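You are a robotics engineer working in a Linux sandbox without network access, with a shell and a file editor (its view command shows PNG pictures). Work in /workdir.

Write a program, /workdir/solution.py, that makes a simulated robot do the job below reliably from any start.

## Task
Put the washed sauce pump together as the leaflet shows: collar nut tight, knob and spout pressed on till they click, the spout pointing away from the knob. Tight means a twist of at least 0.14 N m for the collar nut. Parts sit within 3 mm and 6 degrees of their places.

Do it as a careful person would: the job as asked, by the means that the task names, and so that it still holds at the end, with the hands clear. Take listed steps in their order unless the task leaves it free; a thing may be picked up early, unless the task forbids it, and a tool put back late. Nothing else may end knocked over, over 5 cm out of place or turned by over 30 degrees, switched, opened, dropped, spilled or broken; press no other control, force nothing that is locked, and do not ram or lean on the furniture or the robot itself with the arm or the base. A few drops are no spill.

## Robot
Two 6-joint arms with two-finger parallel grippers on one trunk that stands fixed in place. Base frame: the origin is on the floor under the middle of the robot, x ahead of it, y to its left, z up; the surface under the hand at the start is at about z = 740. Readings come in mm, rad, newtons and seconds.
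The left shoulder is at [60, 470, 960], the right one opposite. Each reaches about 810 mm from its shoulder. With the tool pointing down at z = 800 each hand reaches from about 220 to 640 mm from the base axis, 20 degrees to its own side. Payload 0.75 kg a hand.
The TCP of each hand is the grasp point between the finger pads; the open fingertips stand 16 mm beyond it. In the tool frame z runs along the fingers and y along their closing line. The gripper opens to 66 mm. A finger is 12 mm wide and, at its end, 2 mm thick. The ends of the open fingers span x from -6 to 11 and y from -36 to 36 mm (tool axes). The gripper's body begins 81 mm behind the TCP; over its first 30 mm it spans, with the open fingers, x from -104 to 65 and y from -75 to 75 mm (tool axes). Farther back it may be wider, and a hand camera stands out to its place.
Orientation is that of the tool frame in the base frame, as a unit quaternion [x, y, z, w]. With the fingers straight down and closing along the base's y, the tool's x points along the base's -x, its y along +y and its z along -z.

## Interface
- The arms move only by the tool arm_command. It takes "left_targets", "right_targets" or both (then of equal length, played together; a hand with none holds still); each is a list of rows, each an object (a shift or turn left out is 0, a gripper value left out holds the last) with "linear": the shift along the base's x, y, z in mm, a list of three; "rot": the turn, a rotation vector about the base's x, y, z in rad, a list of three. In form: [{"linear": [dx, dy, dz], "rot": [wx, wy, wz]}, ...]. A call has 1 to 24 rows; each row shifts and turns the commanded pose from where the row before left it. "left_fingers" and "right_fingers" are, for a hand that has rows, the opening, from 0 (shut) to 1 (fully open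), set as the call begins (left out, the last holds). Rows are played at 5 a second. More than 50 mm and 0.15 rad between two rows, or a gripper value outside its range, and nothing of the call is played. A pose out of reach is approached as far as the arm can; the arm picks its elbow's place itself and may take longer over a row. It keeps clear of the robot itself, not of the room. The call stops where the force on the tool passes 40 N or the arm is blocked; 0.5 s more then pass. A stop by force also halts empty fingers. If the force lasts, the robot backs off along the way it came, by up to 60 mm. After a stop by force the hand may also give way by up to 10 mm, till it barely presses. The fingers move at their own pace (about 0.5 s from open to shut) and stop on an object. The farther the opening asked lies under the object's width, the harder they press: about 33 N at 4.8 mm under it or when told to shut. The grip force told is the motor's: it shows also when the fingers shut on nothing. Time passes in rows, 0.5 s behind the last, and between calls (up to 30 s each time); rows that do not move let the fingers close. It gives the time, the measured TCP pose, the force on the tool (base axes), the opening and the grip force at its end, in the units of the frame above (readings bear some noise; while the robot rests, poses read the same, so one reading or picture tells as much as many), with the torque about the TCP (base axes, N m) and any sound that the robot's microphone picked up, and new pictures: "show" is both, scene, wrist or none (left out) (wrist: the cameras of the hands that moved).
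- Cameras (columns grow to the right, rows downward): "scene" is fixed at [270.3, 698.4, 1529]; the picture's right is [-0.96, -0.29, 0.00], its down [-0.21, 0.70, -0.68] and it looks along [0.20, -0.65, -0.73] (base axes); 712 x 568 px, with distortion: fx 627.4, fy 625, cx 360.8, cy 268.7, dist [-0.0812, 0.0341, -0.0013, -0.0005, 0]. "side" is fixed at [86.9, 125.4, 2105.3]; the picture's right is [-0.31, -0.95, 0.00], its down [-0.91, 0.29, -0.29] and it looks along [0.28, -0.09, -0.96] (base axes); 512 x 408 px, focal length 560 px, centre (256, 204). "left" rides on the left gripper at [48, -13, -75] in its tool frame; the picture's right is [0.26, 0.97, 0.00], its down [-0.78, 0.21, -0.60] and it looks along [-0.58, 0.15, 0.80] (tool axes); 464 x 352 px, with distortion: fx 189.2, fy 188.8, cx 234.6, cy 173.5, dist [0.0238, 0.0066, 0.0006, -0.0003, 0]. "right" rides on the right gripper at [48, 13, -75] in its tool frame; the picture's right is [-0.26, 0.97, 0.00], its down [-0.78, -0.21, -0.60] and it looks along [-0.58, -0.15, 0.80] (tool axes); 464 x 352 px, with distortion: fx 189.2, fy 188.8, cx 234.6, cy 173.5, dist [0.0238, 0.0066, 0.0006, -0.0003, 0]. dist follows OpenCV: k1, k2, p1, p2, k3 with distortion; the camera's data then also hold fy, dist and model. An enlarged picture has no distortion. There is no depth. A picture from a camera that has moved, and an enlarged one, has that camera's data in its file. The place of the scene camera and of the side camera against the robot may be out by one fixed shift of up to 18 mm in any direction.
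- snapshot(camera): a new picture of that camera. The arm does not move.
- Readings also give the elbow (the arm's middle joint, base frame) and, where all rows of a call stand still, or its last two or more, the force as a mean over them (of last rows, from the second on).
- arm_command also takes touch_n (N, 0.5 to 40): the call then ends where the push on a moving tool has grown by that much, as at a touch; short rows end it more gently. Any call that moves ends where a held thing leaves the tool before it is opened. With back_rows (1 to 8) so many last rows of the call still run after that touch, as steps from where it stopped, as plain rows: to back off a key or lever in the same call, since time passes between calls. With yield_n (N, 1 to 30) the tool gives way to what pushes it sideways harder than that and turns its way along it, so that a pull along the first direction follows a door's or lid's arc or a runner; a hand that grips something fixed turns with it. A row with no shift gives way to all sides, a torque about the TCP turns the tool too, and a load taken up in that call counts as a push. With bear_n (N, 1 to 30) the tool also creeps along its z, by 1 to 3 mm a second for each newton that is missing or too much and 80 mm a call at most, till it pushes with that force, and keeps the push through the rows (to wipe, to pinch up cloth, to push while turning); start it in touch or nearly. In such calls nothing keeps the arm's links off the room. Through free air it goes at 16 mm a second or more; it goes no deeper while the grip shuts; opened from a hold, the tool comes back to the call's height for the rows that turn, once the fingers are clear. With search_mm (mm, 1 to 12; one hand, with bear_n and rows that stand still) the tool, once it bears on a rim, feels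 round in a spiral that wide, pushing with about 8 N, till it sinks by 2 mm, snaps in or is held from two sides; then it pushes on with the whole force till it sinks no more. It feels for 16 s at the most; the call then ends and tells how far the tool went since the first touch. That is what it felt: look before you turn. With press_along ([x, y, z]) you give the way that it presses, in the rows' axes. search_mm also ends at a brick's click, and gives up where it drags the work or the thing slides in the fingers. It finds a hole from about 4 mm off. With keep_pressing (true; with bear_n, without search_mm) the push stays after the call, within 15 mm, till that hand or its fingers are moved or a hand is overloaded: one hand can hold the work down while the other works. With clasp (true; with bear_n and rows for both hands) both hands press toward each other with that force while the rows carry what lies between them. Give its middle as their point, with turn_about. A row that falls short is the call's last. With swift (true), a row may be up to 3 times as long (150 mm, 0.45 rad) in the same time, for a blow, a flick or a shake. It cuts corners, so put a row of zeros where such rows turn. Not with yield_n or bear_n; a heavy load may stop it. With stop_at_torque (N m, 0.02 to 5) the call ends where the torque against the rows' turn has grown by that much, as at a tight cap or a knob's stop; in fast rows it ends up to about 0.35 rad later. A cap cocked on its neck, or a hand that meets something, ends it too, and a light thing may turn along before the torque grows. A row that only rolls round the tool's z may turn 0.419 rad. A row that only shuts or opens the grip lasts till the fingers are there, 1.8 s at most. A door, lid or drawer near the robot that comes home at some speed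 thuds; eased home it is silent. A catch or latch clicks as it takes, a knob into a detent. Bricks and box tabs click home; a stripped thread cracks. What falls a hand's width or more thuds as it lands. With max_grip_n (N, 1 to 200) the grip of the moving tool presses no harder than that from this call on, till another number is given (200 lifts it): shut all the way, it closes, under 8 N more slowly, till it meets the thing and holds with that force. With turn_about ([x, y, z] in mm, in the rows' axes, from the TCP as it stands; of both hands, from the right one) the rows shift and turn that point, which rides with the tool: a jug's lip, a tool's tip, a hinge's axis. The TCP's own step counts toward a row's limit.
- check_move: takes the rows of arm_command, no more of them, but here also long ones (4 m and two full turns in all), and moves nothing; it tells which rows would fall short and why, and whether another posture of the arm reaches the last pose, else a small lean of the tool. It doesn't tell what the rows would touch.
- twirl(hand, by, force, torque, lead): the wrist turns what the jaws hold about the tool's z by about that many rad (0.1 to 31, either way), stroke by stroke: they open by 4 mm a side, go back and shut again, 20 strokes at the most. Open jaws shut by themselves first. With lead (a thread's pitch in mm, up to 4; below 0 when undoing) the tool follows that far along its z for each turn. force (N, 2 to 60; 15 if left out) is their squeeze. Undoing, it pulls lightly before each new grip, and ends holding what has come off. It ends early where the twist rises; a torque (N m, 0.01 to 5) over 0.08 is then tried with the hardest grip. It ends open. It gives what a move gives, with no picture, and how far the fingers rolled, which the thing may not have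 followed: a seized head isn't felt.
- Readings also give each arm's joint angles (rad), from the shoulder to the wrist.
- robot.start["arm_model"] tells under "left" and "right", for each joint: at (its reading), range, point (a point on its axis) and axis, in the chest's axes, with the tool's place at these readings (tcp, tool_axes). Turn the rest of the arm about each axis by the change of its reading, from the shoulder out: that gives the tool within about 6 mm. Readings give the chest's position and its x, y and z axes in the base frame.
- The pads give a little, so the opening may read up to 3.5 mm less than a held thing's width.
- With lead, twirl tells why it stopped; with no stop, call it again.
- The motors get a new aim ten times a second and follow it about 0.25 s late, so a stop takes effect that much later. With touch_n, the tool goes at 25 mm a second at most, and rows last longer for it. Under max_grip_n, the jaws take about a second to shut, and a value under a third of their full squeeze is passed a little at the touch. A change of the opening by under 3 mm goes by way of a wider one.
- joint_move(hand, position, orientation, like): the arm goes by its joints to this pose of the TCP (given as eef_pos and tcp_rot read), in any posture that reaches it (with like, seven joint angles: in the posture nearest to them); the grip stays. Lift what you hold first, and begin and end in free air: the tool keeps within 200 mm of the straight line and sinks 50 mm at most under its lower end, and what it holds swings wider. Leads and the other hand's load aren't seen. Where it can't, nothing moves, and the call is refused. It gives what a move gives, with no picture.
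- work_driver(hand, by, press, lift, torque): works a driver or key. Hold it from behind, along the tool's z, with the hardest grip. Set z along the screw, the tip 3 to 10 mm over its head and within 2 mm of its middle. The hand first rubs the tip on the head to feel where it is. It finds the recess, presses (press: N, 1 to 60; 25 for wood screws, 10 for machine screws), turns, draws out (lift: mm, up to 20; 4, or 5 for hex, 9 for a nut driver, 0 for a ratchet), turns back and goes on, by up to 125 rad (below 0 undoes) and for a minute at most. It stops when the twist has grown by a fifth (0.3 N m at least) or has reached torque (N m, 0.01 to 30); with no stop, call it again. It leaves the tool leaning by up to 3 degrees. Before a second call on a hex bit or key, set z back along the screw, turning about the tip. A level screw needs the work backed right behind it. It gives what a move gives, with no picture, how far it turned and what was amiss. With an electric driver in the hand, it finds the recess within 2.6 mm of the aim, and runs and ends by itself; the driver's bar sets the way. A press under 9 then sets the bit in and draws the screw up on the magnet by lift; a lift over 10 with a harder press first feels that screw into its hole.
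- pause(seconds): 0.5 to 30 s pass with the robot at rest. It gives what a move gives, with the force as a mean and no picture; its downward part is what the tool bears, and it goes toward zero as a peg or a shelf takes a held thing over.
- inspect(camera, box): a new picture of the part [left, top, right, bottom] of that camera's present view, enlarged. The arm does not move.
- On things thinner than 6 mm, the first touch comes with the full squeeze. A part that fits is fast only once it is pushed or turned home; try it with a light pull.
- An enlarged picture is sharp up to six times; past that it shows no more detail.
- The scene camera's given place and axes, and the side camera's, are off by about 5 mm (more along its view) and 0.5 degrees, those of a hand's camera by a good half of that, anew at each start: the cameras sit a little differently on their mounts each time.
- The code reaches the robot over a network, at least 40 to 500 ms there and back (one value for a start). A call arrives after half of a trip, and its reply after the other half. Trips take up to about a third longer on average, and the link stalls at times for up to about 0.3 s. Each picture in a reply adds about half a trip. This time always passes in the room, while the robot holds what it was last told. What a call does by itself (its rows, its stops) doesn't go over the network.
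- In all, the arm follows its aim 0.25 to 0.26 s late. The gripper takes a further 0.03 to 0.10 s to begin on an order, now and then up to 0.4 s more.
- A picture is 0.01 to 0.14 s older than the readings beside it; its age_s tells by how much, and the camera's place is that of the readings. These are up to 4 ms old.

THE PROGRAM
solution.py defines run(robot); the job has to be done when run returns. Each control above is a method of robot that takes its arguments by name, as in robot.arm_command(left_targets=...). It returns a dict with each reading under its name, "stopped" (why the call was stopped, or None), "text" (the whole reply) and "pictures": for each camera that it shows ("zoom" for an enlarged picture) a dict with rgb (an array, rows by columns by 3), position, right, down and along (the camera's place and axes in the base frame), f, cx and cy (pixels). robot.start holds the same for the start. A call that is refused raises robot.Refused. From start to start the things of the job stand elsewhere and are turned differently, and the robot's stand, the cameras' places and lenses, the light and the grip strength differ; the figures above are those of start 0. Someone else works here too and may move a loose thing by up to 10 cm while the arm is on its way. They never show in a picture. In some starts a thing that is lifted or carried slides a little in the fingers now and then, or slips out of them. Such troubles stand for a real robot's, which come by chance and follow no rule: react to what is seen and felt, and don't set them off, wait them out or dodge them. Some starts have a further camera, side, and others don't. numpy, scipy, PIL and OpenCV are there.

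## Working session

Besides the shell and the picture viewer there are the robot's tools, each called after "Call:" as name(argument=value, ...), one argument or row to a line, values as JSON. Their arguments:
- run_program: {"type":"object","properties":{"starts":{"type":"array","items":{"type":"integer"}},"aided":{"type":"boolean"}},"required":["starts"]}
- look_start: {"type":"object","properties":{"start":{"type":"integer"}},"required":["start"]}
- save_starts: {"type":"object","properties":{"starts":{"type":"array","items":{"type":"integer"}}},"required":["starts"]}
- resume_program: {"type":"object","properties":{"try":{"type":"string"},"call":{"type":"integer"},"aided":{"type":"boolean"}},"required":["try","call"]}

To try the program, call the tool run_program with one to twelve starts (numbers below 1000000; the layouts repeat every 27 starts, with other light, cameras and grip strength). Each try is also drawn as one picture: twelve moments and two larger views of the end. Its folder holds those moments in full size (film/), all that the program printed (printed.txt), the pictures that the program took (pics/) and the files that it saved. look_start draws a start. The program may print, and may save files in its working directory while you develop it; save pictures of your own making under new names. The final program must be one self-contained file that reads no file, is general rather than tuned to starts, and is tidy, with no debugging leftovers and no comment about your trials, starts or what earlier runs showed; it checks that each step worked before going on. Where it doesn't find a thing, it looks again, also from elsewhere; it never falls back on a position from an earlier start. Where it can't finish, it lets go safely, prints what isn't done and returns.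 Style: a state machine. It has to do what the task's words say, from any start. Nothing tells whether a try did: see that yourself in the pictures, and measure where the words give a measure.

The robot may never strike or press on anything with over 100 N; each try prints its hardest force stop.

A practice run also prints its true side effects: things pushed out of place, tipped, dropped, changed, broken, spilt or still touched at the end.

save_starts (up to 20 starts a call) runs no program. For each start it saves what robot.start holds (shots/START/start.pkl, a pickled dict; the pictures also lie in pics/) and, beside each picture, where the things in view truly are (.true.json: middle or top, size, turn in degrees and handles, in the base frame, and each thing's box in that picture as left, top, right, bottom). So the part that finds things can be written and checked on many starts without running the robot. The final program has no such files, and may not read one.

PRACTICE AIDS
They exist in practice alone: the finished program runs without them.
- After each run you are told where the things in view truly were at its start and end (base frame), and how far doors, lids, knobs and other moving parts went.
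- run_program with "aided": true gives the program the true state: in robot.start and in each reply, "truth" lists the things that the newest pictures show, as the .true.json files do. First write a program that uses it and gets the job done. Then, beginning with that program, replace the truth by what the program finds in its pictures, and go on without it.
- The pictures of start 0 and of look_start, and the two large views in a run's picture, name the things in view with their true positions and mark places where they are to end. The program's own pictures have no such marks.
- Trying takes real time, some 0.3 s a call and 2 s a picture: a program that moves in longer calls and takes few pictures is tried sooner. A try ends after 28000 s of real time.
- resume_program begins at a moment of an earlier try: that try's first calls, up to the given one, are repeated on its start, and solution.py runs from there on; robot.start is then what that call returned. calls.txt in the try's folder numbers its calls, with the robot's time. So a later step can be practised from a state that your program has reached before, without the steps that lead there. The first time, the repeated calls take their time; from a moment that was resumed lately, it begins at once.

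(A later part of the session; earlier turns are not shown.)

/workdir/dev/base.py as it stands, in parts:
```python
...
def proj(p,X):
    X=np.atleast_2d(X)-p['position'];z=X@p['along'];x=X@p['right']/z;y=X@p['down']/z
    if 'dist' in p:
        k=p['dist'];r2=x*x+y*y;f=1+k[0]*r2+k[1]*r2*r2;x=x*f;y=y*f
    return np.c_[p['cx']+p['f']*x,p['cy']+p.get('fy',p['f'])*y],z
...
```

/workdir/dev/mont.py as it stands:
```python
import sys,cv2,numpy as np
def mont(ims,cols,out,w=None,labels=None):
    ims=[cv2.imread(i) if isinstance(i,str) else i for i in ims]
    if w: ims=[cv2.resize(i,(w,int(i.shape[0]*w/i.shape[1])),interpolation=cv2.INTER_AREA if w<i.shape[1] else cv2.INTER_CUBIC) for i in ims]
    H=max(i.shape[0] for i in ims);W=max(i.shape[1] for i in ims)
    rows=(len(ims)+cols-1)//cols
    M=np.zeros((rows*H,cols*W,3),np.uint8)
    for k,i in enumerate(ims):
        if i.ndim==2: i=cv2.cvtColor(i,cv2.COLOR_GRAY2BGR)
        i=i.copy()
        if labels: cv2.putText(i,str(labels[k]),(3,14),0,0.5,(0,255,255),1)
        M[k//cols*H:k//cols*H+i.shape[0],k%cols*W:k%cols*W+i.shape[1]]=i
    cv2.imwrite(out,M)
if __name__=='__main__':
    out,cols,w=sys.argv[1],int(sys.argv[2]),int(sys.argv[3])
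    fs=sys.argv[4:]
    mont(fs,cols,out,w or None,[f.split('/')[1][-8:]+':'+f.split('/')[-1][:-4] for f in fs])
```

View /workdir/v/a.png

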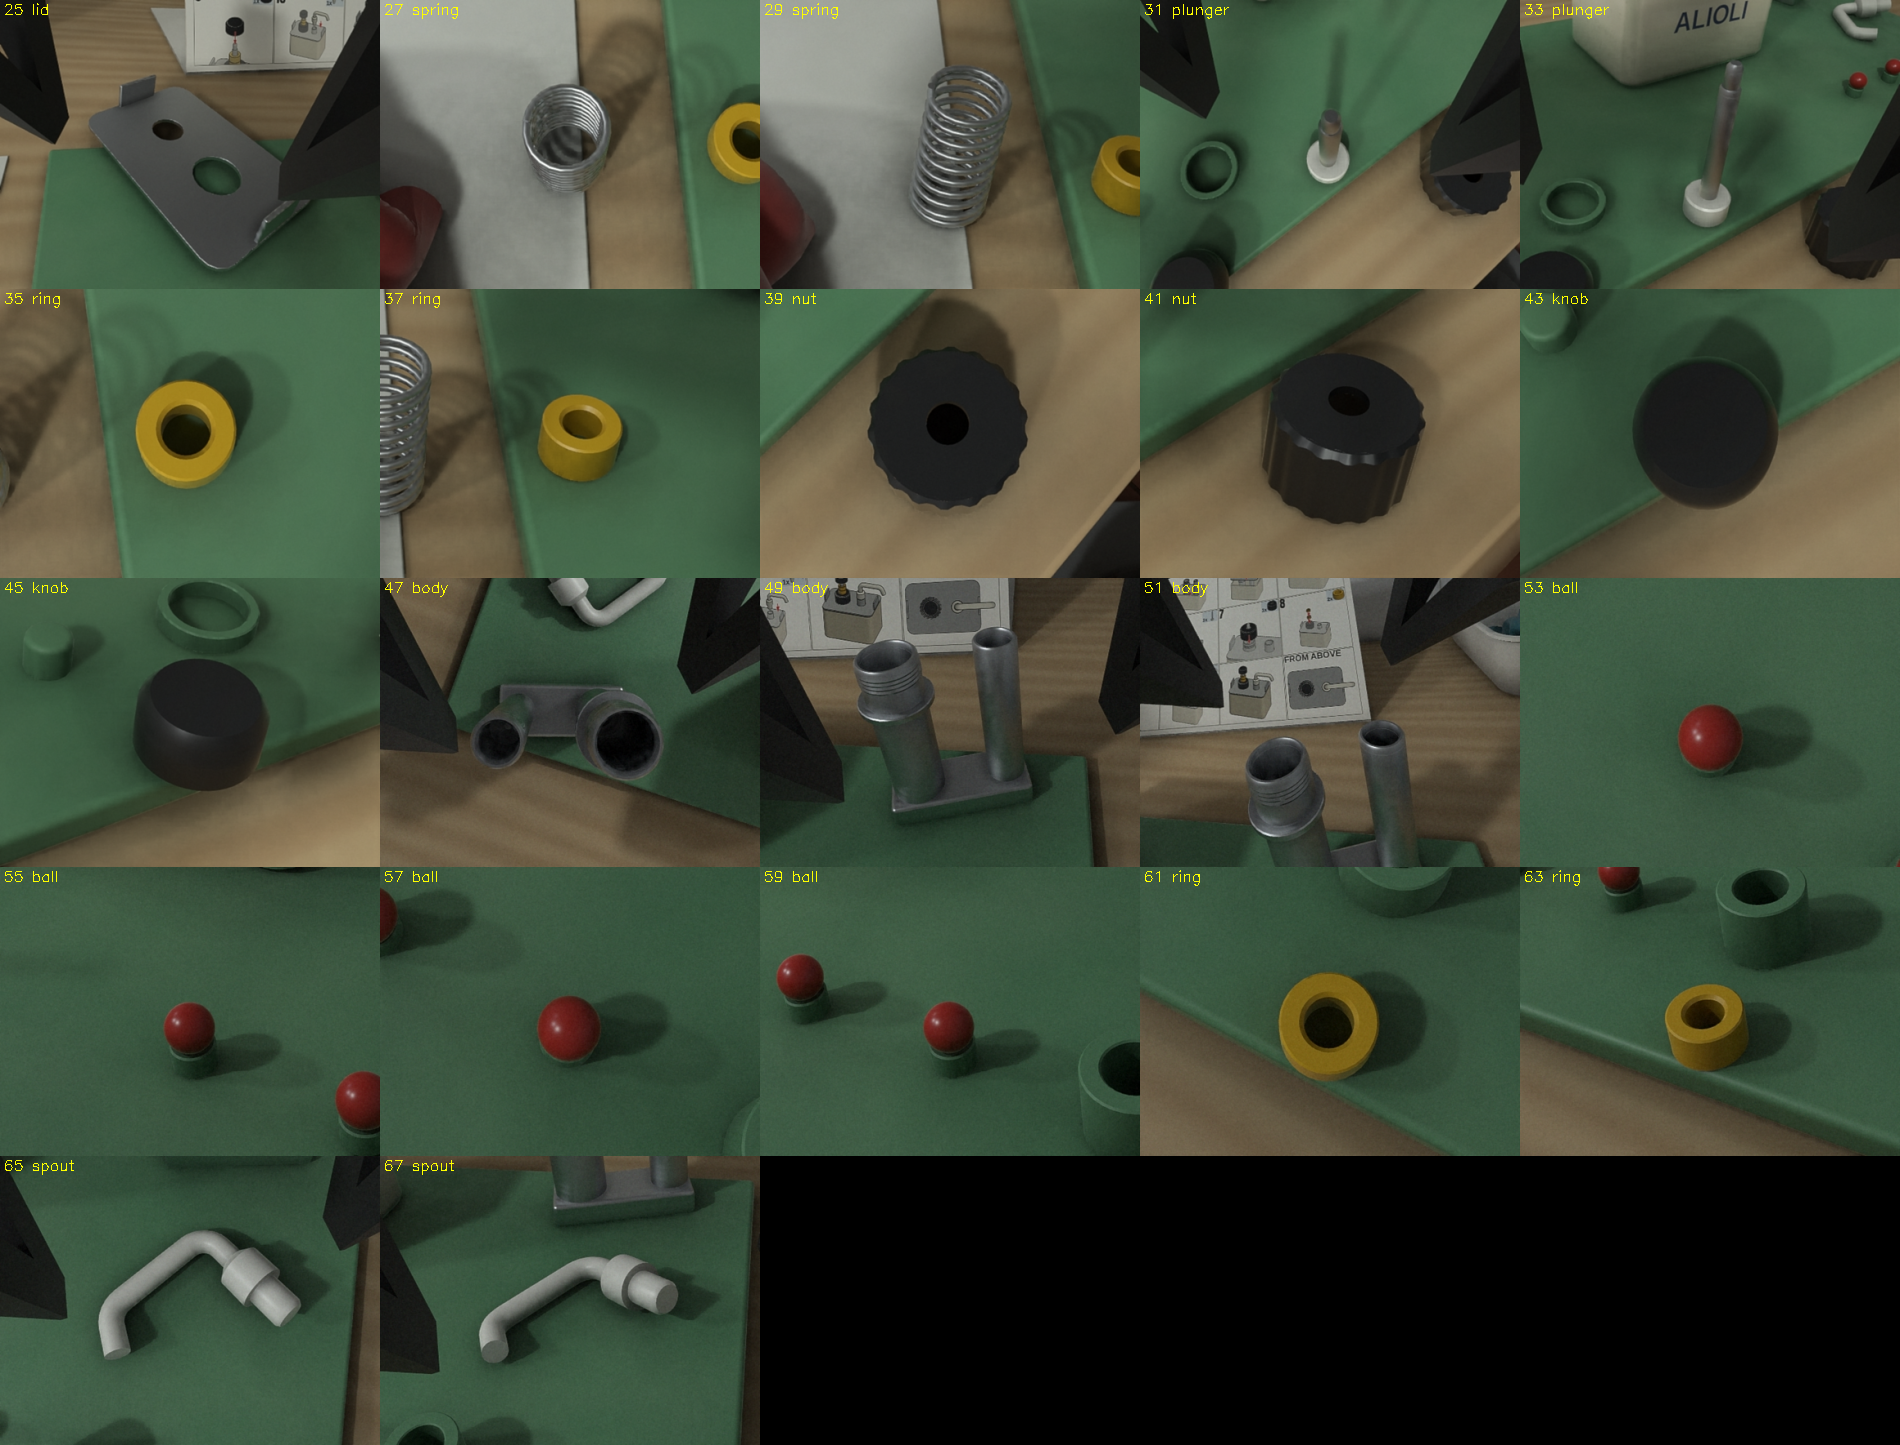

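View /workdir/v/b.png

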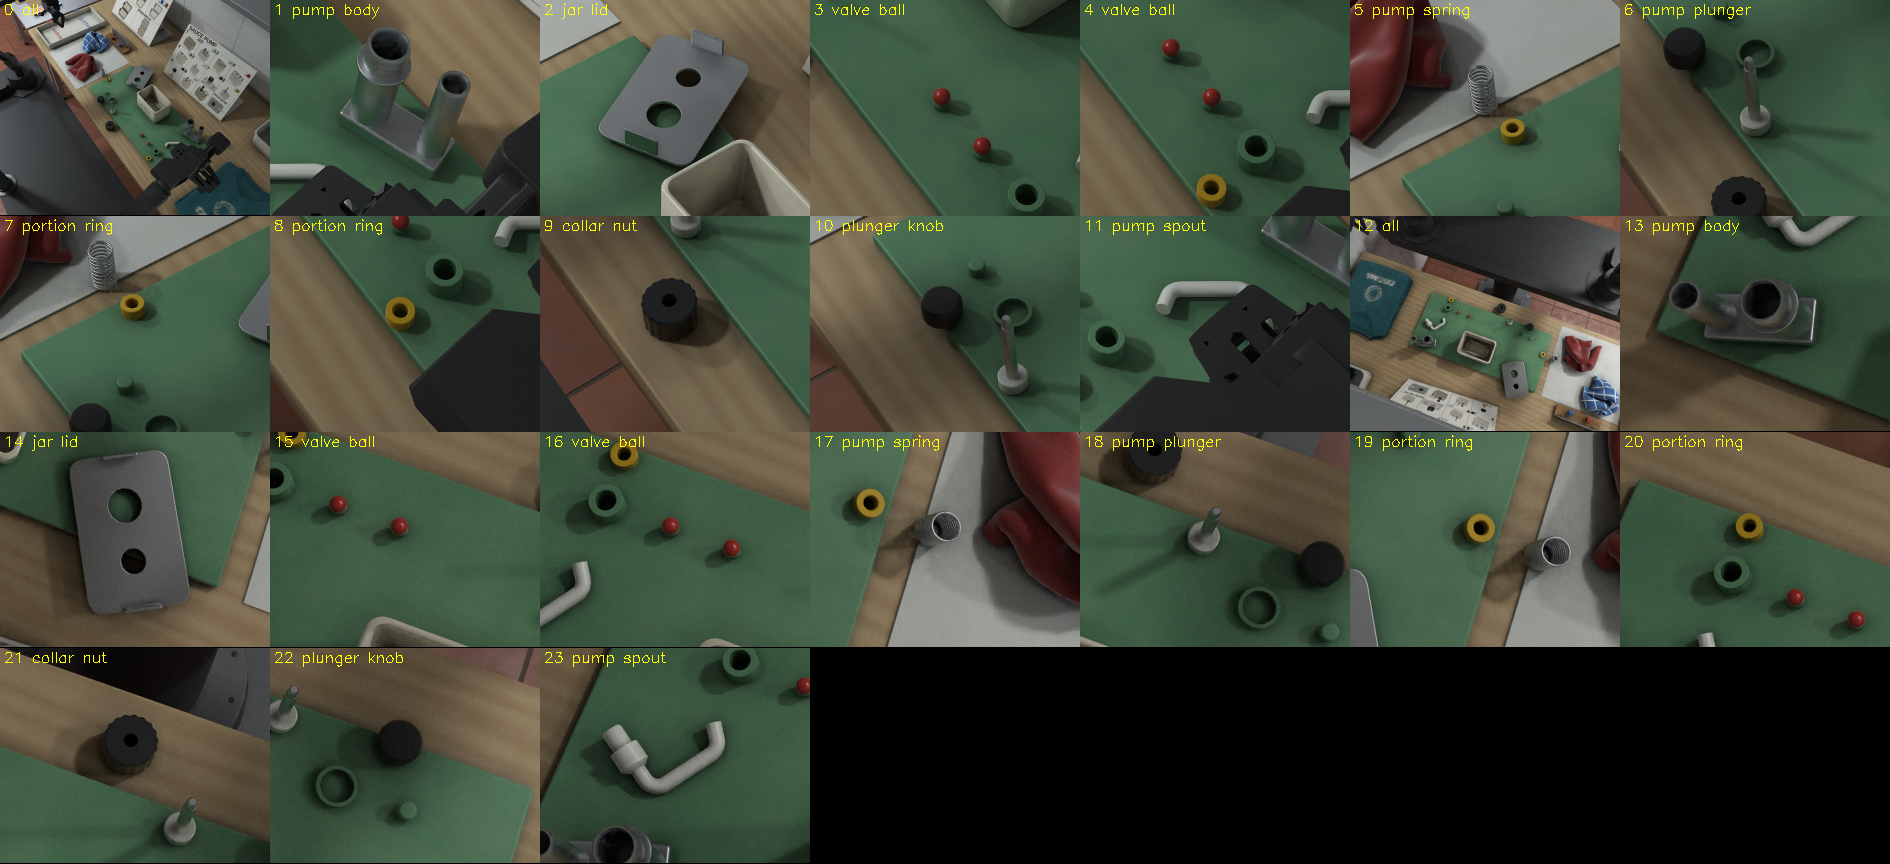

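```bash
cd /workdir; cat > src/a_math.py <<'E'
import itertools
from dataclasses import dataclass

import cv2
import numpy as np
from scipy.spatial import ConvexHull
from scipy.spatial.transform import Rotation

# ---------------------------------------------------------------- poses (mm, rad)

DEG = np.pi / 180
X, Y, Z = np.eye(3)


def norm(v):
    return np.linalg.norm(v, axis=-1)


def unit(v):
    v = np.asarray(v, float)
    return v / np.maximum(norm(v), 1e-12)[..., None]


def dot(a, b):
    return np.einsum("...i,...i", a, b)


def angle(a, b):
    return np.arccos(np.clip(dot(unit(a), unit(b)), -1, 1))


def pose(R=None, p=(0, 0, 0)):
    T = np.eye(4)
    T[:3, 3] = p
    if R is not None:
        T[:3, :3] = R
    return T


def shift(p):
    return pose(None, p)


def turn(w, about=(0, 0, 0)):
    """The motion that turns by the rotation vector w round a point."""
    R = cv2.Rodrigues(np.asarray(w, float))[0]
    return pose(R, about - R @ np.asarray(about, float))


def rotvec(T):
    return Rotation.from_matrix(T[..., :3, :3]).as_rotvec()


def inv(T):
    return np.linalg.inv(T)


def apply(T, points):
    return points @ T[:3, :3].T + T[:3, 3]


def nudge(T, step):
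    """T shifted by step[:3] and turned round its own origin by step[3:]."""
    return shift(step[:3]) @ turn(step[3:], T[:3, 3]) @ T


def step_to(T, goal):
    return np.r_[goal[:3, 3] - T[:3, 3], rotvec(goal[:3, :3] @ T[:3, :3].T)]


def swing(a, b):
    """The smallest rotation vector that takes the direction a to b."""
    axis = np.cross(a, b)
    if norm(axis) < 1e-9:
        axis = np.cross(a, X if abs(unit(a)[0]) < 0.9 else Y)
    return unit(axis) * angle(a, b)


def spread(mm, degrees):
    """The information matrix of a pose that is known to so many mm and degrees."""
    return np.diag(np.r_[np.ones(3) * mm, np.ones(3) * degrees * DEG] ** -2.0)
E
cat > src/b_solids.py <<'E'
# ---------------------------------------------------------------- solids


def subdivide(corners, pitch):
    """A closed polygon with points added till no side is longer than pitch."""
    sides = zip(corners, np.roll(corners, -1, 0))
    return np.vstack([np.linspace(a, b, int(norm(b - a) / pitch + 0.987) or 1, endpoint=False) for a, b in sides])


def grid_features(V):
    """Edges (middle, direction, both normals) and skin (middle, normal, area) of a grid that closes both ways."""
    right, up = np.roll(V, -1, 0), np.roll(V, -1, 1)
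    far = np.roll(right, -1, 1)
    area = np.cross(far - V, up - right) / 2
    N = unit(area)
    edges = np.vstack([np.dstack([(V + right) / 2, right - V, N, np.roll(N, 1, 1)]).reshape(-1, 12),
                       np.dstack([(V + up) / 2, up - V, N, np.roll(N, 1, 0)]).reshape(-1, 12)])
    skin = np.dstack([(V + right + up + far) / 4, N, norm(area)]).reshape(-1, 7)
    return edges[norm(edges.reshape(-1, 4, 3)[:, 1:]).min(1) > 1e-6], skin[skin[:, 6] > 1e-6]


class Lathe:
    """A closed (radius, height) profile swept round a point, or round a rectangle of half sides core."""
    CELL, RIM = 0.25, 12

    def __init__(self, colour, profile, at=(0, 0, 0), core=(0, 0), pitch=3.0):
        self.colour, self.at, self.core, self.pitch = colour, np.array(at, float), np.array(core, float), pitch
        self.profile = P = np.array(profile, float)
        half = self.core + P[:, 0].max()
        self.low, self.high = self.at + np.r_[-half, P[:, 1].min()], self.at + np.r_[half, P[:, 1].max()]
        inner = self.core.min() + 4 * self.RIM
        self.origin = np.array([-inner, P[:, 1].min() - self.RIM])
        filled = np.where(P[:, :1] > 0, P, P * (0, 1) - (2 * inner, 0))
        mask = np.zeros(((P.max(0) + self.RIM - self.origin) / self.CELL).astype(int)[::-1], np.uint8)
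        cv2.fillPoly(mask, [np.rint((filled - self.origin) / self.CELL).astype(np.int32)], 1)
        self.table = self.CELL * (cv2.distanceTransform(1 - mask, cv2.DIST_L2, 5)
                                  - cv2.distanceTransform(mask, cv2.DIST_L2, 5) + mask)

    def distance(self, points):
        x, y = (abs(points[..., i] - self.at[i]) - self.core[i] for i in (0, 1))
        r = np.hypot(np.maximum(x, 0), np.maximum(y, 0)) + np.minimum(np.maximum(x, y), 0)
        col, row = (r - self.origin[0]) / self.CELL, (points[..., 2] - self.at[2] - self.origin[1]) / self.CELL
        c, w = np.clip(col, 0, self.table.shape[1] - 1), np.clip(row, 0, self.table.shape[0] - 1)
        return self.table[(w + 0.5).astype(int), (c + 0.5).astype(int)] + self.CELL * np.hypot(col - c, row - w)

    def features(self):
        path = []
        for k, corner in enumerate([(1, 1), (-1, 1), (-1, -1), (1, -1)]):
            for a in np.linspace(k, k + 1, 7 if self.core.any() else 12, endpoint=self.core.any()) * np.pi / 2:
                path.append(np.r_[self.core * corner, np.cos(a), np.sin(a)])
        path, P = subdivide(np.array(path), self.pitch), subdivide(self.profile, self.pitch)
        xy = path[:, None, :2] + path[:, None, 2:] * P[None, :, :1]
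        edges, skin = grid_features(np.dstack([xy, np.broadcast_to(P[:, 1], xy.shape[:2])]) + self.at)
        edges = edges[(abs(edges[:, :2] - self.at[:2]) > self.core + 1e-6).any(1)]
        skin = skin[(abs(skin[:, :2] - self.at[:2]) > self.core + 1e-6).any(1)]
        if self.core.all():
            cells = [(np.arange(n) + 0.5) / n * 2 - 1 for n in np.ceil(2 * self.core / self.pitch)]
            flat = np.array(list(itertools.product(*cells))) * self.core + self.at[:2]
            for (_, z), way in zip(self.profile[self.profile[:, 0] == 0], (-1, 1)):
                rest = z + self.at[2], 0, 0, way, 4 * self.core.prod() / len(flat)
                skin = np.vstack([skin, np.c_[flat, np.tile(rest, (len(flat), 1))]])
        return edges, skin


class Pipe:
    """A round bar with flat ends along a line of points."""

    def __init__(self, colour, line, radius, across=Y, sides=24):
        self.colour, self.line, self.radius = colour, np.array(line, float), radius
        self.across, self.sides = across, sides
        self.low, self.high = self.line.min(0) - radius, self.line.max(0) + radius

    def distance(self, points):
        best = np.full(points.shape[:-1], np.inf)
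        for i, (a, b) in enumerate(zip(self.line, self.line[1:])):
            along = (points - a) @ unit(b - a)
            d = norm(points - a - np.clip(along, 0, norm(b - a))[..., None] * unit(b - a)) - self.radius
            best = np.minimum(best, np.maximum(d, along - norm(b - a)) if i == len(self.line) - 2 else d)
        return best

    def features(self):
        line = subdivide(self.line, 3.0)
        line = line[:np.argmin(norm(line - self.line[-1])) + 1]
        way = unit(np.gradient(line, axis=0))
        u = unit(np.cross(way, self.across))
        a = np.linspace(0, 2 * np.pi, self.sides, endpoint=False)[:, None, None]
        wall = line + self.radius * (np.cos(a) * u + np.sin(a) * np.cross(way, u))
        return grid_features(np.concatenate([line[0] + 0 * a, wall, line[-1] + 0 * a], 1))


class Hull:
    """The convex solid round some corners."""

    def __init__(self, colour, corners, pitch=3.0):
        self.colour, self.hull, self.pitch = colour, ConvexHull(np.array(corners, float)), pitch
        self.planes = np.unique(self.hull.equations.round(5), axis=0)
        self.low, self.high = self.hull.min_bound, self.hull.max_bound

    def distance(self, points):
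        outside = norm(np.maximum(0, np.maximum(self.low - points, points - self.high)))
        depth = (points @ self.planes[:, :3].T + self.planes[:, 3]).max(-1)
        return np.where(depth > 0, np.maximum(depth, outside), depth)

    def features(self):
        hull, edges, skin = self.hull, [], []
        for face, corners in enumerate(hull.points[hull.simplices]):
            normal = hull.equations[face, :3]
            for k, other in enumerate(hull.neighbors[face]):
                a, b = corners[k - 2], corners[k - 1]
                n = int(norm(b - a) / self.pitch) + 1
                if other > face and normal @ hull.equations[other, :3] < 0.9999:
                    edges += [np.r_[a + (b - a) * (i + 0.5) / n, (b - a) / n, normal, hull.equations[other, :3]]
                              for i in range(n)]
            area = norm(np.cross(*(corners[1:] - corners[0]))) / 2
            n = int(area / self.pitch ** 2) + 1
            uv = np.outer(np.arange(1, n + 1), (0.7549, 0.5698)) % 1
            uv = np.where(uv.sum(1, keepdims=True) > 1, 1 - uv, uv)
            skin += [np.r_[p, normal, area / n] for p in corners[0] + uv @ (corners[1:] - corners[0])]
        return np.array(edges), np.array(skin)


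def box(colour, low, high, pitch=3.0):
    return Hull(colour, list(itertools.product(*zip(low, high))), pitch)


class Shape:
    """Solids joined, less some holes."""

    def __init__(self, *solids, holes=(), drawn=None):
        self.solids, self.holes = solids, holes
        edges, skin, colours = [], [], []
        for solid in (drawn or solids) + holes:
            e, s = solid.features()
            if solid in holes:
                e, s = e[:, :], s[abs(s[:, 5]) < 0.5]
                e[:, [6, 7, 9, 10]] *= -1
                s[:, 3:5] *= -1
            elif not drawn:
                e, s = e[abs(self.distance(e[:, :3])) < 0.45], s[self.distance(s[:, :3] + s[:, 3:6]) > 0.3]
                s = s[self.distance(s[:, :3]) < 0.5]
            edges.append(e)
            skin.append(s)
            colours += [solid.colour] * len(s)
        self.edge, self.way, self.left, self.right = np.hsplit(np.vstack(edges), 4)
        self.crease = dot(self.left, self.right) < np.cos(40 * DEG)
        self.skin, self.normal, area = np.hsplit(np.vstack(skin), [3, 6])
        self.area, self.colour = area[:, 0], np.array(colours)
        self.low, self.high = np.min([s.low for s in solids], 0), np.max([s.high for s in solids], 0)
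        self.middle, self.radius = (self.low + self.high) / 2, norm(self.edge - (self.low + self.high) / 2).max()

    def distance(self, points):
        d = np.min([solid.distance(points) for solid in self.solids], 0)
        for hole in self.holes:
            d = np.maximum(d, hole.high[0] - hole.at[0] - norm(points[..., :2] - hole.at[:2]))
        return d

    def hides(self, points, eye, margin):
        """Which points lie behind the shape, grown by the margin, as seen from the eye."""
        hidden = np.zeros(len(points), bool)
        length, way = norm(eye - points), unit(eye - points) + 1e-9
        for solid in self.solids:
            a, b = (solid.low - margin - points) / way, (solid.high + margin - points) / way
            enter, leave = np.maximum(np.minimum(a, b).max(1), 0), np.minimum(np.maximum(a, b).min(1), length)
            hit = np.flatnonzero((leave > enter) & ~hidden)
            if len(hit):
                n = int(np.clip((leave - enter)[hit].max() / 1.2, 3, 60))
                t = enter[hit, None] + (leave - enter)[hit, None] * (np.arange(n) + 0.5) / n
                ray = points[hit, None] + t[..., None] * way[hit, None]
                hidden[hit] = ((self if self.holes else solid).distance(ray) < margin).any(1)
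        return hidden

    def outline(self, eye, most):
        """Indices of the edges that show from the eye, and which of them border on what lies behind."""
        sight = eye - self.edge
        a, b = dot(self.left, sight) > 0, dot(self.right, sight) > 0
        found = np.flatnonzero((a != b) | (a & self.crease))
        reach = np.cumsum(norm(np.cross(self.way[found], unit(sight[found]))) / norm(sight[found]))
        found = found[np.unique(np.searchsorted(reach, np.linspace(0, reach[-1], most, endpoint=False)))]
        return found, (a != b)[found]
E
cat > src/d_vision.py <<'E'
# ---------------------------------------------------------------- fitting shapes to pictures


class Thing:
    """Something with a pose: a part, a fixture, a piece of the robot or a camera."""

    def __init__(self, shape=None, T=None, margin=0.5):
        self.shape, self.T, self.margin = shape, T, margin

    @property
    def middle(self):
        return apply(self.T, self.shape.middle)

    def distance(self, points):
        return self.shape.distance(apply(inv(self.T), points))


def told_pose(picture):
    R = np.c_[picture["right"], picture["down"], picture["along"]]
    return pose(Rotation.from_matrix(R).as_matrix(), picture["position"])


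class View:
    """One picture, the eye that took it and the things that may stand in its way."""

    def __init__(self, picture, eye, screens=()):
        self.rgb, self.eye, self.screens = np.asarray(picture["rgb"]), eye, list(screens)
        self.f = np.array([picture["f"], picture.get("fy", picture["f"])])
        self.centre = np.array([picture["cx"], picture["cy"]]) - 0.5
        self.lens = picture.get("dist", np.zeros(5))
        self.size = np.array(self.rgb.shape[1::-1])
        self.cache = {}

    def project(self, points):
        """Pixels and depths of points."""
        c = (points - self.eye.T[:3, 3]) @ self.eye.T[:3, :3]
        xy = np.clip(c[..., :2] / np.maximum(c[..., 2:], 1), -3, 3)
        if np.any(self.lens):
            k1, k2, p1, p2, _ = self.lens
            r2 = dot(xy, xy)[..., None]
            xy = xy * (1 + k1 * r2 + k2 * r2 * r2 + 2 * (xy @ (p2, p1))[..., None]) + r2 * (p2, p1)
        return xy * self.f + self.centre, c[..., 2]

    def frames(self, points, border=3):
        uv, depth = self.project(points)
        return (depth > 15) & (uv > border).all(-1) & (uv < self.size - 1 - border).all(-1)

    def sees(self, points, owner=None, screens=None):
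        """Which points are in the picture and not hidden."""
        seen, eye = self.frames(points), self.eye.T[:3, 3]
        others = [s for s in (self.screens if screens is None else screens) if s is not owner]
        for thing in ([owner] if owner else []) + others:
            way, off = unit(points - eye), thing.middle - eye
            near = seen & (norm(np.cross(way, off)) < thing.shape.radius + thing.margin)
            if near.any():
                back = inv(thing.T)
                margin = -0.4 if thing is owner else thing.margin
                seen[near] = ~thing.shape.hides(apply(back, points[near]), apply(back, eye), margin)
        return seen

    def slopes(self, blur):
        """Colour gradients along columns and rows, in units of the picture's grain."""
        if blur not in self.cache:
            tone = cv2.GaussianBlur(np.log(self.rgb.astype(np.float32) + 25), (0, 0), blur)
            tone = tone @ np.float32([[1, 2, 1], [1, -2, 1], [1, 0, -2]])
            gx, gy = cv2.Scharr(tone, -1, 1, 0) / 32, cv2.Scharr(tone, -1, 0, 1) / 32
            grain = max(np.median(norm(gx[::4, ::4])), 0.008 / blur)
            self.cache[blur] = gx / np.float32(grain), gy / np.float32(grain)
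        return self.cache[blur]

    def edges_near(self, uv, normal, reach):
        """Offsets and strengths (0 to 1) of the best few edges along each normal."""
        steps = np.arange(-reach - 1, reach + 2)
        at = (uv[:, None] + steps[None, :, None] * normal[:, None]).astype(np.float32)
        gx, gy = (cv2.remap(g, at, None, cv2.INTER_CUBIC) for g in self.slopes(1.6 if reach > 9 else 1.0))
        nx, ny = normal[:, 0, None, None], normal[:, 1, None, None]
        across, along = norm(gx * nx + gy * ny), norm(gy * nx - gx * ny)
        before, here, after = across[:, :-2], across[:, 1:-1], across[:, 2:]
        clear = np.maximum(here - 1.5 * along[:, 1:-1] - 1.5, 0) * ((here > before) & (here >= after))
        offset = steps[1:-1] + np.clip(0.5 * (after - before) / np.maximum(2 * here - before - after, 1e-6), -1, 1)
        strength = clear / (clear + 6)
        best = np.argsort(-strength * (1 - 0.5 * abs(offset) / reach), 1)[:, :5]
        return np.take_along_axis(offset, best, 1), np.take_along_axis(strength, best, 1)


class Outline:
    """The edges of one thing that one view should show."""

    def __init__(self, view, thing, most=500):
        self.view, self.thing = view, thing
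        shape = thing.shape
        index, border = shape.outline(apply(inv(thing.T), view.eye.T[:3, 3]), most)
        seen = view.sees(apply(thing.T, shape.edge[index]), thing)
        self.points, self.way, self.border = shape.edge[index[seen]], unit(shape.way[index[seen]]), border[seen]

    def pixels(self):
        """Where the edges fall, and their normals there."""
        uv = self.view.project(apply(self.thing.T, self.points))[0]
        way = unit(self.view.project(apply(self.thing.T, self.points + 0.1 * self.way))[0] - uv)
        return uv, way[:, ::-1] * (1, -1)

    def measure(self, reach):
        """Looks for the edges, and works out how a step of the thing or of the eye would move them."""
        view, points = self.view, apply(self.thing.T, self.points)
        self.uv, self.normal = self.pixels()
        self.offset, self.strength = view.edges_near(self.uv, self.normal, reach)
        self.pull = np.stack([dot(view.project(points + 0.05 * e)[0] - self.uv, self.normal) / 0.05
                              for e in (X, Y, Z)], 1)
        self.levers = {mover: sign * np.c_[self.pull, np.cross(points - mover.T[:3, 3], self.pull)]
                       for mover, sign in ((self.thing, 1), (view.eye, -1))}
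        _, cell, crowd = np.unique((self.uv // 12) @ (1, 4096), return_inverse=True, return_counts=True)
        self.trust = np.where(self.border, 1.0, 0.3) / crowd[cell]

    def match(self, moved, width):
        """The offset that each edge asks for, and its weight, once the edges have moved by so much."""
        vote = self.strength * np.exp(-0.5 * ((self.offset - moved[:, None]) / width) ** 2)
        total = vote.sum(1)
        sharp = vote ** 2
        return (sharp * self.offset).sum(1) / (sharp.sum(1) + 1e-30), self.trust * total / (total + 0.15)

    def support(self, within=1.5):
        """For each edge, how plainly (0 to 1) the picture shows it where it should be."""
        offset, strength = self.view.edges_near(*self.pixels(), int(2 * within) + 1)
        return np.minimum(1, 2.5 * (strength * np.exp(-0.5 * (offset / within) ** 2)).max(1))


def outlines(views, things, most=500):
    found = [Outline(view, thing, most) for view in views for thing in things
             if view.frames(apply(thing.T, thing.shape.edge[::23])).any()]
    return [o for o in found if len(o.points) >= 6]


def fit(views, things, free, reaches=(12, 7, 4, 3), most=500):
    """Moves things and eyes till the outlines lie on the pictures' edges.

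    free maps each thing or eye that may move to the information matrix of its present pose.
    Gives the covariance of the steps of them all, in that order.
    """
    slot = {mover: slice(6 * i, 6 * i + 6) for i, mover in enumerate(free)}
    home = {mover: mover.T for mover in free}
    prior = np.zeros((6 * len(free),) * 2)
    for mover, s in slot.items():
        prior[s, s] = free[mover]
    for round_, reach in enumerate(reaches):
        if round_ % 2 == 0:
            lines = outlines(views, things, most)
        for line in lines:
            line.measure(reach)
            line.J = np.zeros((len(line.points), len(prior)))
            for mover, lever in line.levers.items():
                if mover in slot:
                    line.J[:, slot[mover]] = lever
        back = np.concatenate([step_to(mover.T, home[mover]) for mover in free])
        step = np.zeros(len(prior))
        for width in np.geomspace(0.6 * reach, max(0.2 * reach, 0.8), 6):
            H, g = prior.copy(), prior @ back
            for line in lines:
                target, weight = line.match(line.J @ step, width)
                weighted = line.J.T * (weight / max(0.6, width / 2) ** 2)
                H += weighted @ line.J
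                g += weighted @ target
            step = np.linalg.solve(H, g)
        for mover, s in slot.items():
            mover.T = nudge(mover.T, step[s])
    return inv(H)


def support(views, thing, within=1.5):
    """The share of the thing's outline that the views bear out."""
    lines = outlines(views, [thing], 300)
    shown = [line.support(within)[line.border] for line in lines]
    return np.concatenate(shown + [np.zeros(3)]).mean()


def edge_maps(view, cell):
    """For eight directions of the normal, how plainly an edge runs through each cell of the picture."""
    if ("maps", cell) not in view.cache:
        gx, gy = view.slopes(1.0 if cell < 4 else 1.6)
        xx, xy, yy = dot(gx, gx), dot(gx, gy), dot(gy, gy)
        size = np.sqrt(np.hypot(xx - yy, 2 * xy))
        size = np.maximum(size - 0.7 * cv2.blur(size, (7, 7)) - 1, 0)
        size, way = size / (size + 2), np.arctan2(2 * xy, xx - yy)
        maps = []
        for k in range(8):
            m = size * np.clip(3 * np.cos(way - np.float32(k * np.pi / 4)) - 1.7, 0, 1)
            m = cv2.GaussianBlur(cv2.dilate(m, np.ones((cell + 1, cell + 1))), (0, 0), 0.4 * cell)[::cell, ::cell]
            maps.append(m - 0.7 * cv2.blur(m, (9, 9)))
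        view.cache["maps", cell] = np.pad(np.array(maps), ((0, 0), (1, 1), (1, 1)))
    return view.cache["maps", cell]


def edge_score(view, uv, normal, cell):
    maps = edge_maps(view, cell)
    k = np.rint(np.arctan2(normal[..., 1], normal[..., 0]) * 8 / np.pi).astype(int) % 8
    at = np.clip(uv / cell + 1.5, 0, np.array(maps.shape[:0:-1]) - 1).astype(int)
    return maps[k, at[..., 1], at[..., 0]]


def aim_eye(views, things, degrees, cell=4):
    """Turns the views' common eye, by up to so many degrees, to where the outlines meet the most edges."""
    eye, lines = views[0].eye, outlines(views, things, 250)
    if not lines:
        return
    fine = cell / max(line.view.f[0] for line in lines)
    steps = np.linspace(-1, 1, 2 * min(int(degrees * DEG / fine) + 1, 30) + 1) * degrees * DEG
    for axes in (eye.T[:3, :2].T, eye.T[:3, 2:3].T):
        turns = np.array(list(itertools.product(steps, repeat=len(axes)))) @ axes
        score = np.zeros(len(turns))
        for line in lines:
            uv, normal = line.pixels()
            points = apply(line.thing.T, line.points)
            flow = [line.view.project(points - 1e-3 * np.cross(e, points - eye.T[:3, 3]))[0] - uv for e in (X, Y, Z)]
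            score += edge_score(line.view, uv + np.tensordot(turns * 1e3, flow, 1), normal, cell).sum(1)
        best = np.argmax(score * (1 - 0.1 * (norm(turns) / (degrees * DEG)) ** 2))
        eye.T = nudge(eye.T, np.r_[0, 0, 0, turns[best]])
E
cat > dev/lib.py <<'E'
import glob,pickle,sys,time,json,os
sys.path.insert(0,'/workdir/dev')
for _f in sorted(glob.glob('/workdir/src/*.py')): exec(compile(open(_f).read(),_f,'exec'))
from mont import mont
np.set_printoptions(precision=2,suppress=True,linewidth=200)
def draw(view,things,scale=1,gain=1.5,crop=False,most=900):
    im=np.clip(view.rgb[:,:,::-1].astype(float)*gain,0,255).astype(np.uint8)
    ls=outlines([view],things,most);o=np.zeros(2)
    if crop and ls:
        uv=np.vstack([l.pixels()[0] for l in ls if crop is True or l.thing is crop] or [np.array([[0,0],view.size])]);c=(uv.min(0)+uv.max(0))/2;h=(uv.max(0)-uv.min(0)).max()/2*1.15+4
        o=c-h;size=(int(scale),int(scale));scale=scale/(2*h)
    else: size=tuple((view.size*scale).astype(int))
    im=cv2.warpAffine(im,np.array([[scale,0,-o[0]*scale],[0,scale,-o[1]*scale]]),size,flags=cv2.INTER_CUBIC)
    for l in ls:
        for p,b in zip(l.pixels()[0],l.border):
            cv2.circle(im,tuple(int(x) for x in (p-o)*scale*16),10,(0,0,255) if b else (255,255,0),-1,cv2.LINE_AA,4)
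    return im
E
cat > dev/dims.py <<'E'
from lib import *
def arc(c,r,a0,a1,n): return [(c[0]+r*np.cos(a*DEG),c[1]+r*np.sin(a*DEG)) for a in np.linspace(a0,a1,n)]
def tube(ri,ro,z0,z1,c=0.5,ci=None):
    ci=c if ci is None else ci
    return [(ri,z0),(ro,z0),(ro,z1-c),(ro-c,z1),(ri+ci,z1),(ri,z1-ci)]
def slab(r,z0,z1,c): return [(0,z0),(r-c,z0),(r,z0+c),(r,z1-c),(r-c,z1),(0,z1)]
P0=dict(
board=dict(a=140,b=310,c=1.2,sx=-85,sy=-205,so=14,si=8.5,rx=-85,ry=150,ro=17,ri=13.5,rh=7,px=-85,py=207,pr=8,ph=14,br=6,bh=9),
jar=dict(a=50,b=75,r=14,w=4,h=95,c=1,cb=3,sa=19,sb=45,sw=4,sh=14,sy=0,fl=4),
body=dict(x0=-44,x1=44,w=18,h=12,xb=-24,xo=28,rb=16,ib=13,ro=11,io=8,fr=19.5,f0=91,f1=95,hb=112,ho=112,c=.6,ci=.6,cf=1),
lid=dict(a=76,b=51,r=15,z0=6,z1=9,xb=-24,xo=28,rb=16.7,ro=11.7,tx=72,tw=18,tt=2,h=32),
ball=dict(r=7),
plunger=dict(r=12.5,h=12,c=1,rr=5,hs=84,rt=4,H=94,ct=1,cs=.3),
ring=dict(r=10.7,i=5.6,h=12,c=.4,ci=1),
nut=dict(r=22.2,h=27.5,c=1.2,i=5.6),
knob=dict(r0=15.5,r1=17.3,r2=18,r3=17.3,r4=15.5,h=22),
spout=dict(rs=7.7,hs=16,cs=1,rc=12,hc=32,hc2=34,rc2=9,rp=6,x1=0,z1=62,x2=62,z2=62,x3=72,z3=40,b1=12,b2=10),
spring=dict(r=11,w=.8,n=10,h=45),
)
def bend(pts,cuts):
    pts=np.array(pts,float);out=[pts[0]]
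    for a,b,c,k in zip(pts,pts[1:],pts[2:],cuts):
        p,q=b+unit(a-b)*k,b+unit(c-b)*k
        out+=[(1-t)**2*p+2*t*(1-t)*b+t*t*q for t in np.linspace(0,1,7)]
    return out+[pts[-1]]
def build(name,d):
    g=type('P',(),d)
    if name=='board': return Shape(Lathe('green',slab(2.5,-12,0,g.c),core=(g.a-2.5,g.b-2.5),pitch=6),Lathe('green',tube(g.si,g.so,0,22),(g.sx,g.sy,0)),Lathe('green',tube(g.ri,g.ro,0,g.rh),(g.rx,g.ry,0)),Lathe('green',slab(g.pr,-1,g.ph,1),(g.px,g.py,0)),
        *[Lathe('green',tube(4,g.br,0,g.bh),(-85,y,0)) for y in(-92,-145)])
    if name=='jar': return Shape(Lathe('cream',[(0,0),(g.r-g.cb,0),(g.r,g.cb),(g.r,g.h-g.c),(g.r-g.c,g.h),(g.r-g.w+g.c,g.h),(g.r-g.w,g.h-g.c),(g.r-g.w,g.fl),(0,g.fl)],core=(g.a-g.r,g.b-g.r)),
        Lathe('cream',[(.5,g.fl),(.5+g.sw,g.fl),(.5+g.sw,g.sh),(.5,g.sh)],(0,g.sy,0),(g.sa-.5,g.sb-.5)))
    if name=='body': return Shape(Lathe('steel',slab(2,0,g.h,g.cf),((g.x0+g.x1)/2,0,0),((g.x1-g.x0)/2-2,g.w-2)),
        Lathe('steel',[(g.ib,g.h),(g.rb,g.h),(g.rb,g.f0),(g.fr,g.f0),(g.fr,g.f1),(g.rb,g.f1)]+tube(g.ib,g.rb,0,g.hb,g.c,g.ci)[2:],(g.xb,0,0)),Lathe('steel',tube(g.io,g.ro,g.h,g.ho,g.c,g.ci),(g.xo,0,0)))
    if name=='lid': return Shape(Lathe('steel',[(0,g.z0),(g.r,g.z0),(g.r,g.z1),(0,g.z1)],core=(g.a-g.r,g.b-g.r)),*[box('steel',(s*g.tx-g.tt,-g.tw,g.z1),(s*g.tx+g.tt,g.tw,g.h)) for s in(-1,1)],
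        holes=tuple(Lathe('steel',[(0,g.z0),(r,g.z0),(r,g.z1),(0,g.z1)],(x,0,0)) for x,r in((g.xb,g.rb),(g.xo,g.ro))))
    if name=='ball': return Shape(Lathe('red',[(0,7-g.r)]+arc((0,7),g.r,-80,80,17)+[(0,7+g.r)]))
    if name=='plunger': return Shape(Lathe('white',slab(g.r,0,g.h,g.c)),Lathe('steel',[(0,g.h),(g.rr,g.h),(g.rr,g.hs-g.cs),(g.rt,g.hs),(g.rt,g.H-g.ct),(g.rt-g.ct,g.H),(0,g.H)]))
    if name=='ring': return Shape(Lathe('yellow',[(g.i,g.ci),(g.i+g.ci,0),(g.r-g.c,0),(g.r,g.c)]+tube(g.i,g.r,0,g.h,g.c,g.ci)[2:],pitch=2))
    if name=='nut': return Shape(Lathe('black',[(17,0),(g.r,0),(g.r,g.h-g.c),(g.r-g.c,g.h),(g.i,g.h),(g.i,14),(17,14)]))
    if name=='knob': return Shape(Lathe('black',[(0,10),(4.2,10),(4.2,0),(g.r0,0),(g.r1,g.h/4),(g.r2,g.h/2),(g.r3,g.h*.75),(g.r4,g.h),(0,g.h)]))
    if name=='spout': return Shape(Lathe('white',[(0,0),(g.rs-g.cs,0),(g.rs,g.cs),(g.rs,g.hs),(g.rc,g.hs),(g.rc,g.hc),(g.rc2,g.hc2),(0,g.hc2)]),Pipe('white',bend([(0,0,30),(g.x1,0,g.z1),(g.x2,0,g.z2),(g.x3,0,g.z3)],(g.b1,g.b2)),g.rp))
    if name=='spring':
        t=np.linspace(0,1,300);a=t*2*np.pi*g.n
        return Shape(Lathe('steel',[(g.r-.3,0),(g.r+.3,0),(g.r+.3,g.h),(g.r-.3,g.h)]),drawn=(Pipe('steel',np.c_[g.r*np.cos(a),g.r*np.sin(a),g.w+t*(g.h-2*g.w)],g.w,Z,12),))
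def load(run,start,P):
    D=pickle.load(open(f'/workdir/runs/{run}/data.pkl','rb'));th={}
    for f in glob.glob(f'/workdir/shots/{start}/pics/*.true.json'):
        for t in json.load(open(f))['things']: th[t['name'],tuple(t['centre'])]=t
    S={n:build(n,P[n]) for n in P};things=[]
    for t in th.values():
        n=t['name'].split()[-1]
        if n not in S: continue
        T=turn(Z*DEG*(t['yaw'] if n not in('jar','board') else 0));T[:3,3]=t['centre'][:2]+[t['foot_top_z'][0]+12*(n=='board')]
        x=Thing(S[n],T);x.name=n;x.t=t;things.append(x)
    views=[];eyes={}
    for i,d in enumerate(D):
        if 'box' not in d: eyes[d['cam']]=Thing(None,told_pose(d))
        v=View(d,eyes[d['cam']],things);v.d=d;v.i=i;views.append(v)
    return views,things
E
cat > /tmp/t.py <<'E'
import sys;sys.path.insert(0,'dev')
from dims import *
t=time.time();views,things=load('006_start2',2,P0);print(time.time()-t)
N={t.name:t for t in things}
ims=[]
for cam in('scene','side'):
    V=[v for v in views if v.d['cam']==cam];e=V[0].eye;T0=e.T
    fx=[t for t in things if t.name in('board','jar','ball','ring')]
    t=time.time();aim_eye(V[:1],fx,2,2);fit(V[:1],fx,{e:spread(10,1)},(5,3));fit(V,fx,{e:spread(10,1)});print(step_to(T0,e.T),time.time()-t)
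    for v in V:
        n=v.d['tag'].split()[-1]
        if n in('body','lid','jar','plunger','knob') or v is V[4]: ims.append(draw(v,things,470,crop=N[n] if n in('body','lid','jar','plunger') else True))
mont(ims,4,'v/a.png')
E
python3 /tmp/t.py
```

```text
0.5952110290527344
[ -2.61  -5.53 -19.21  -0.01   0.01  -0.  ] 1.2723302841186523
[ -5.62  -8.95 -10.76   0.     0.     0.  ] 1.2462186813354492
```

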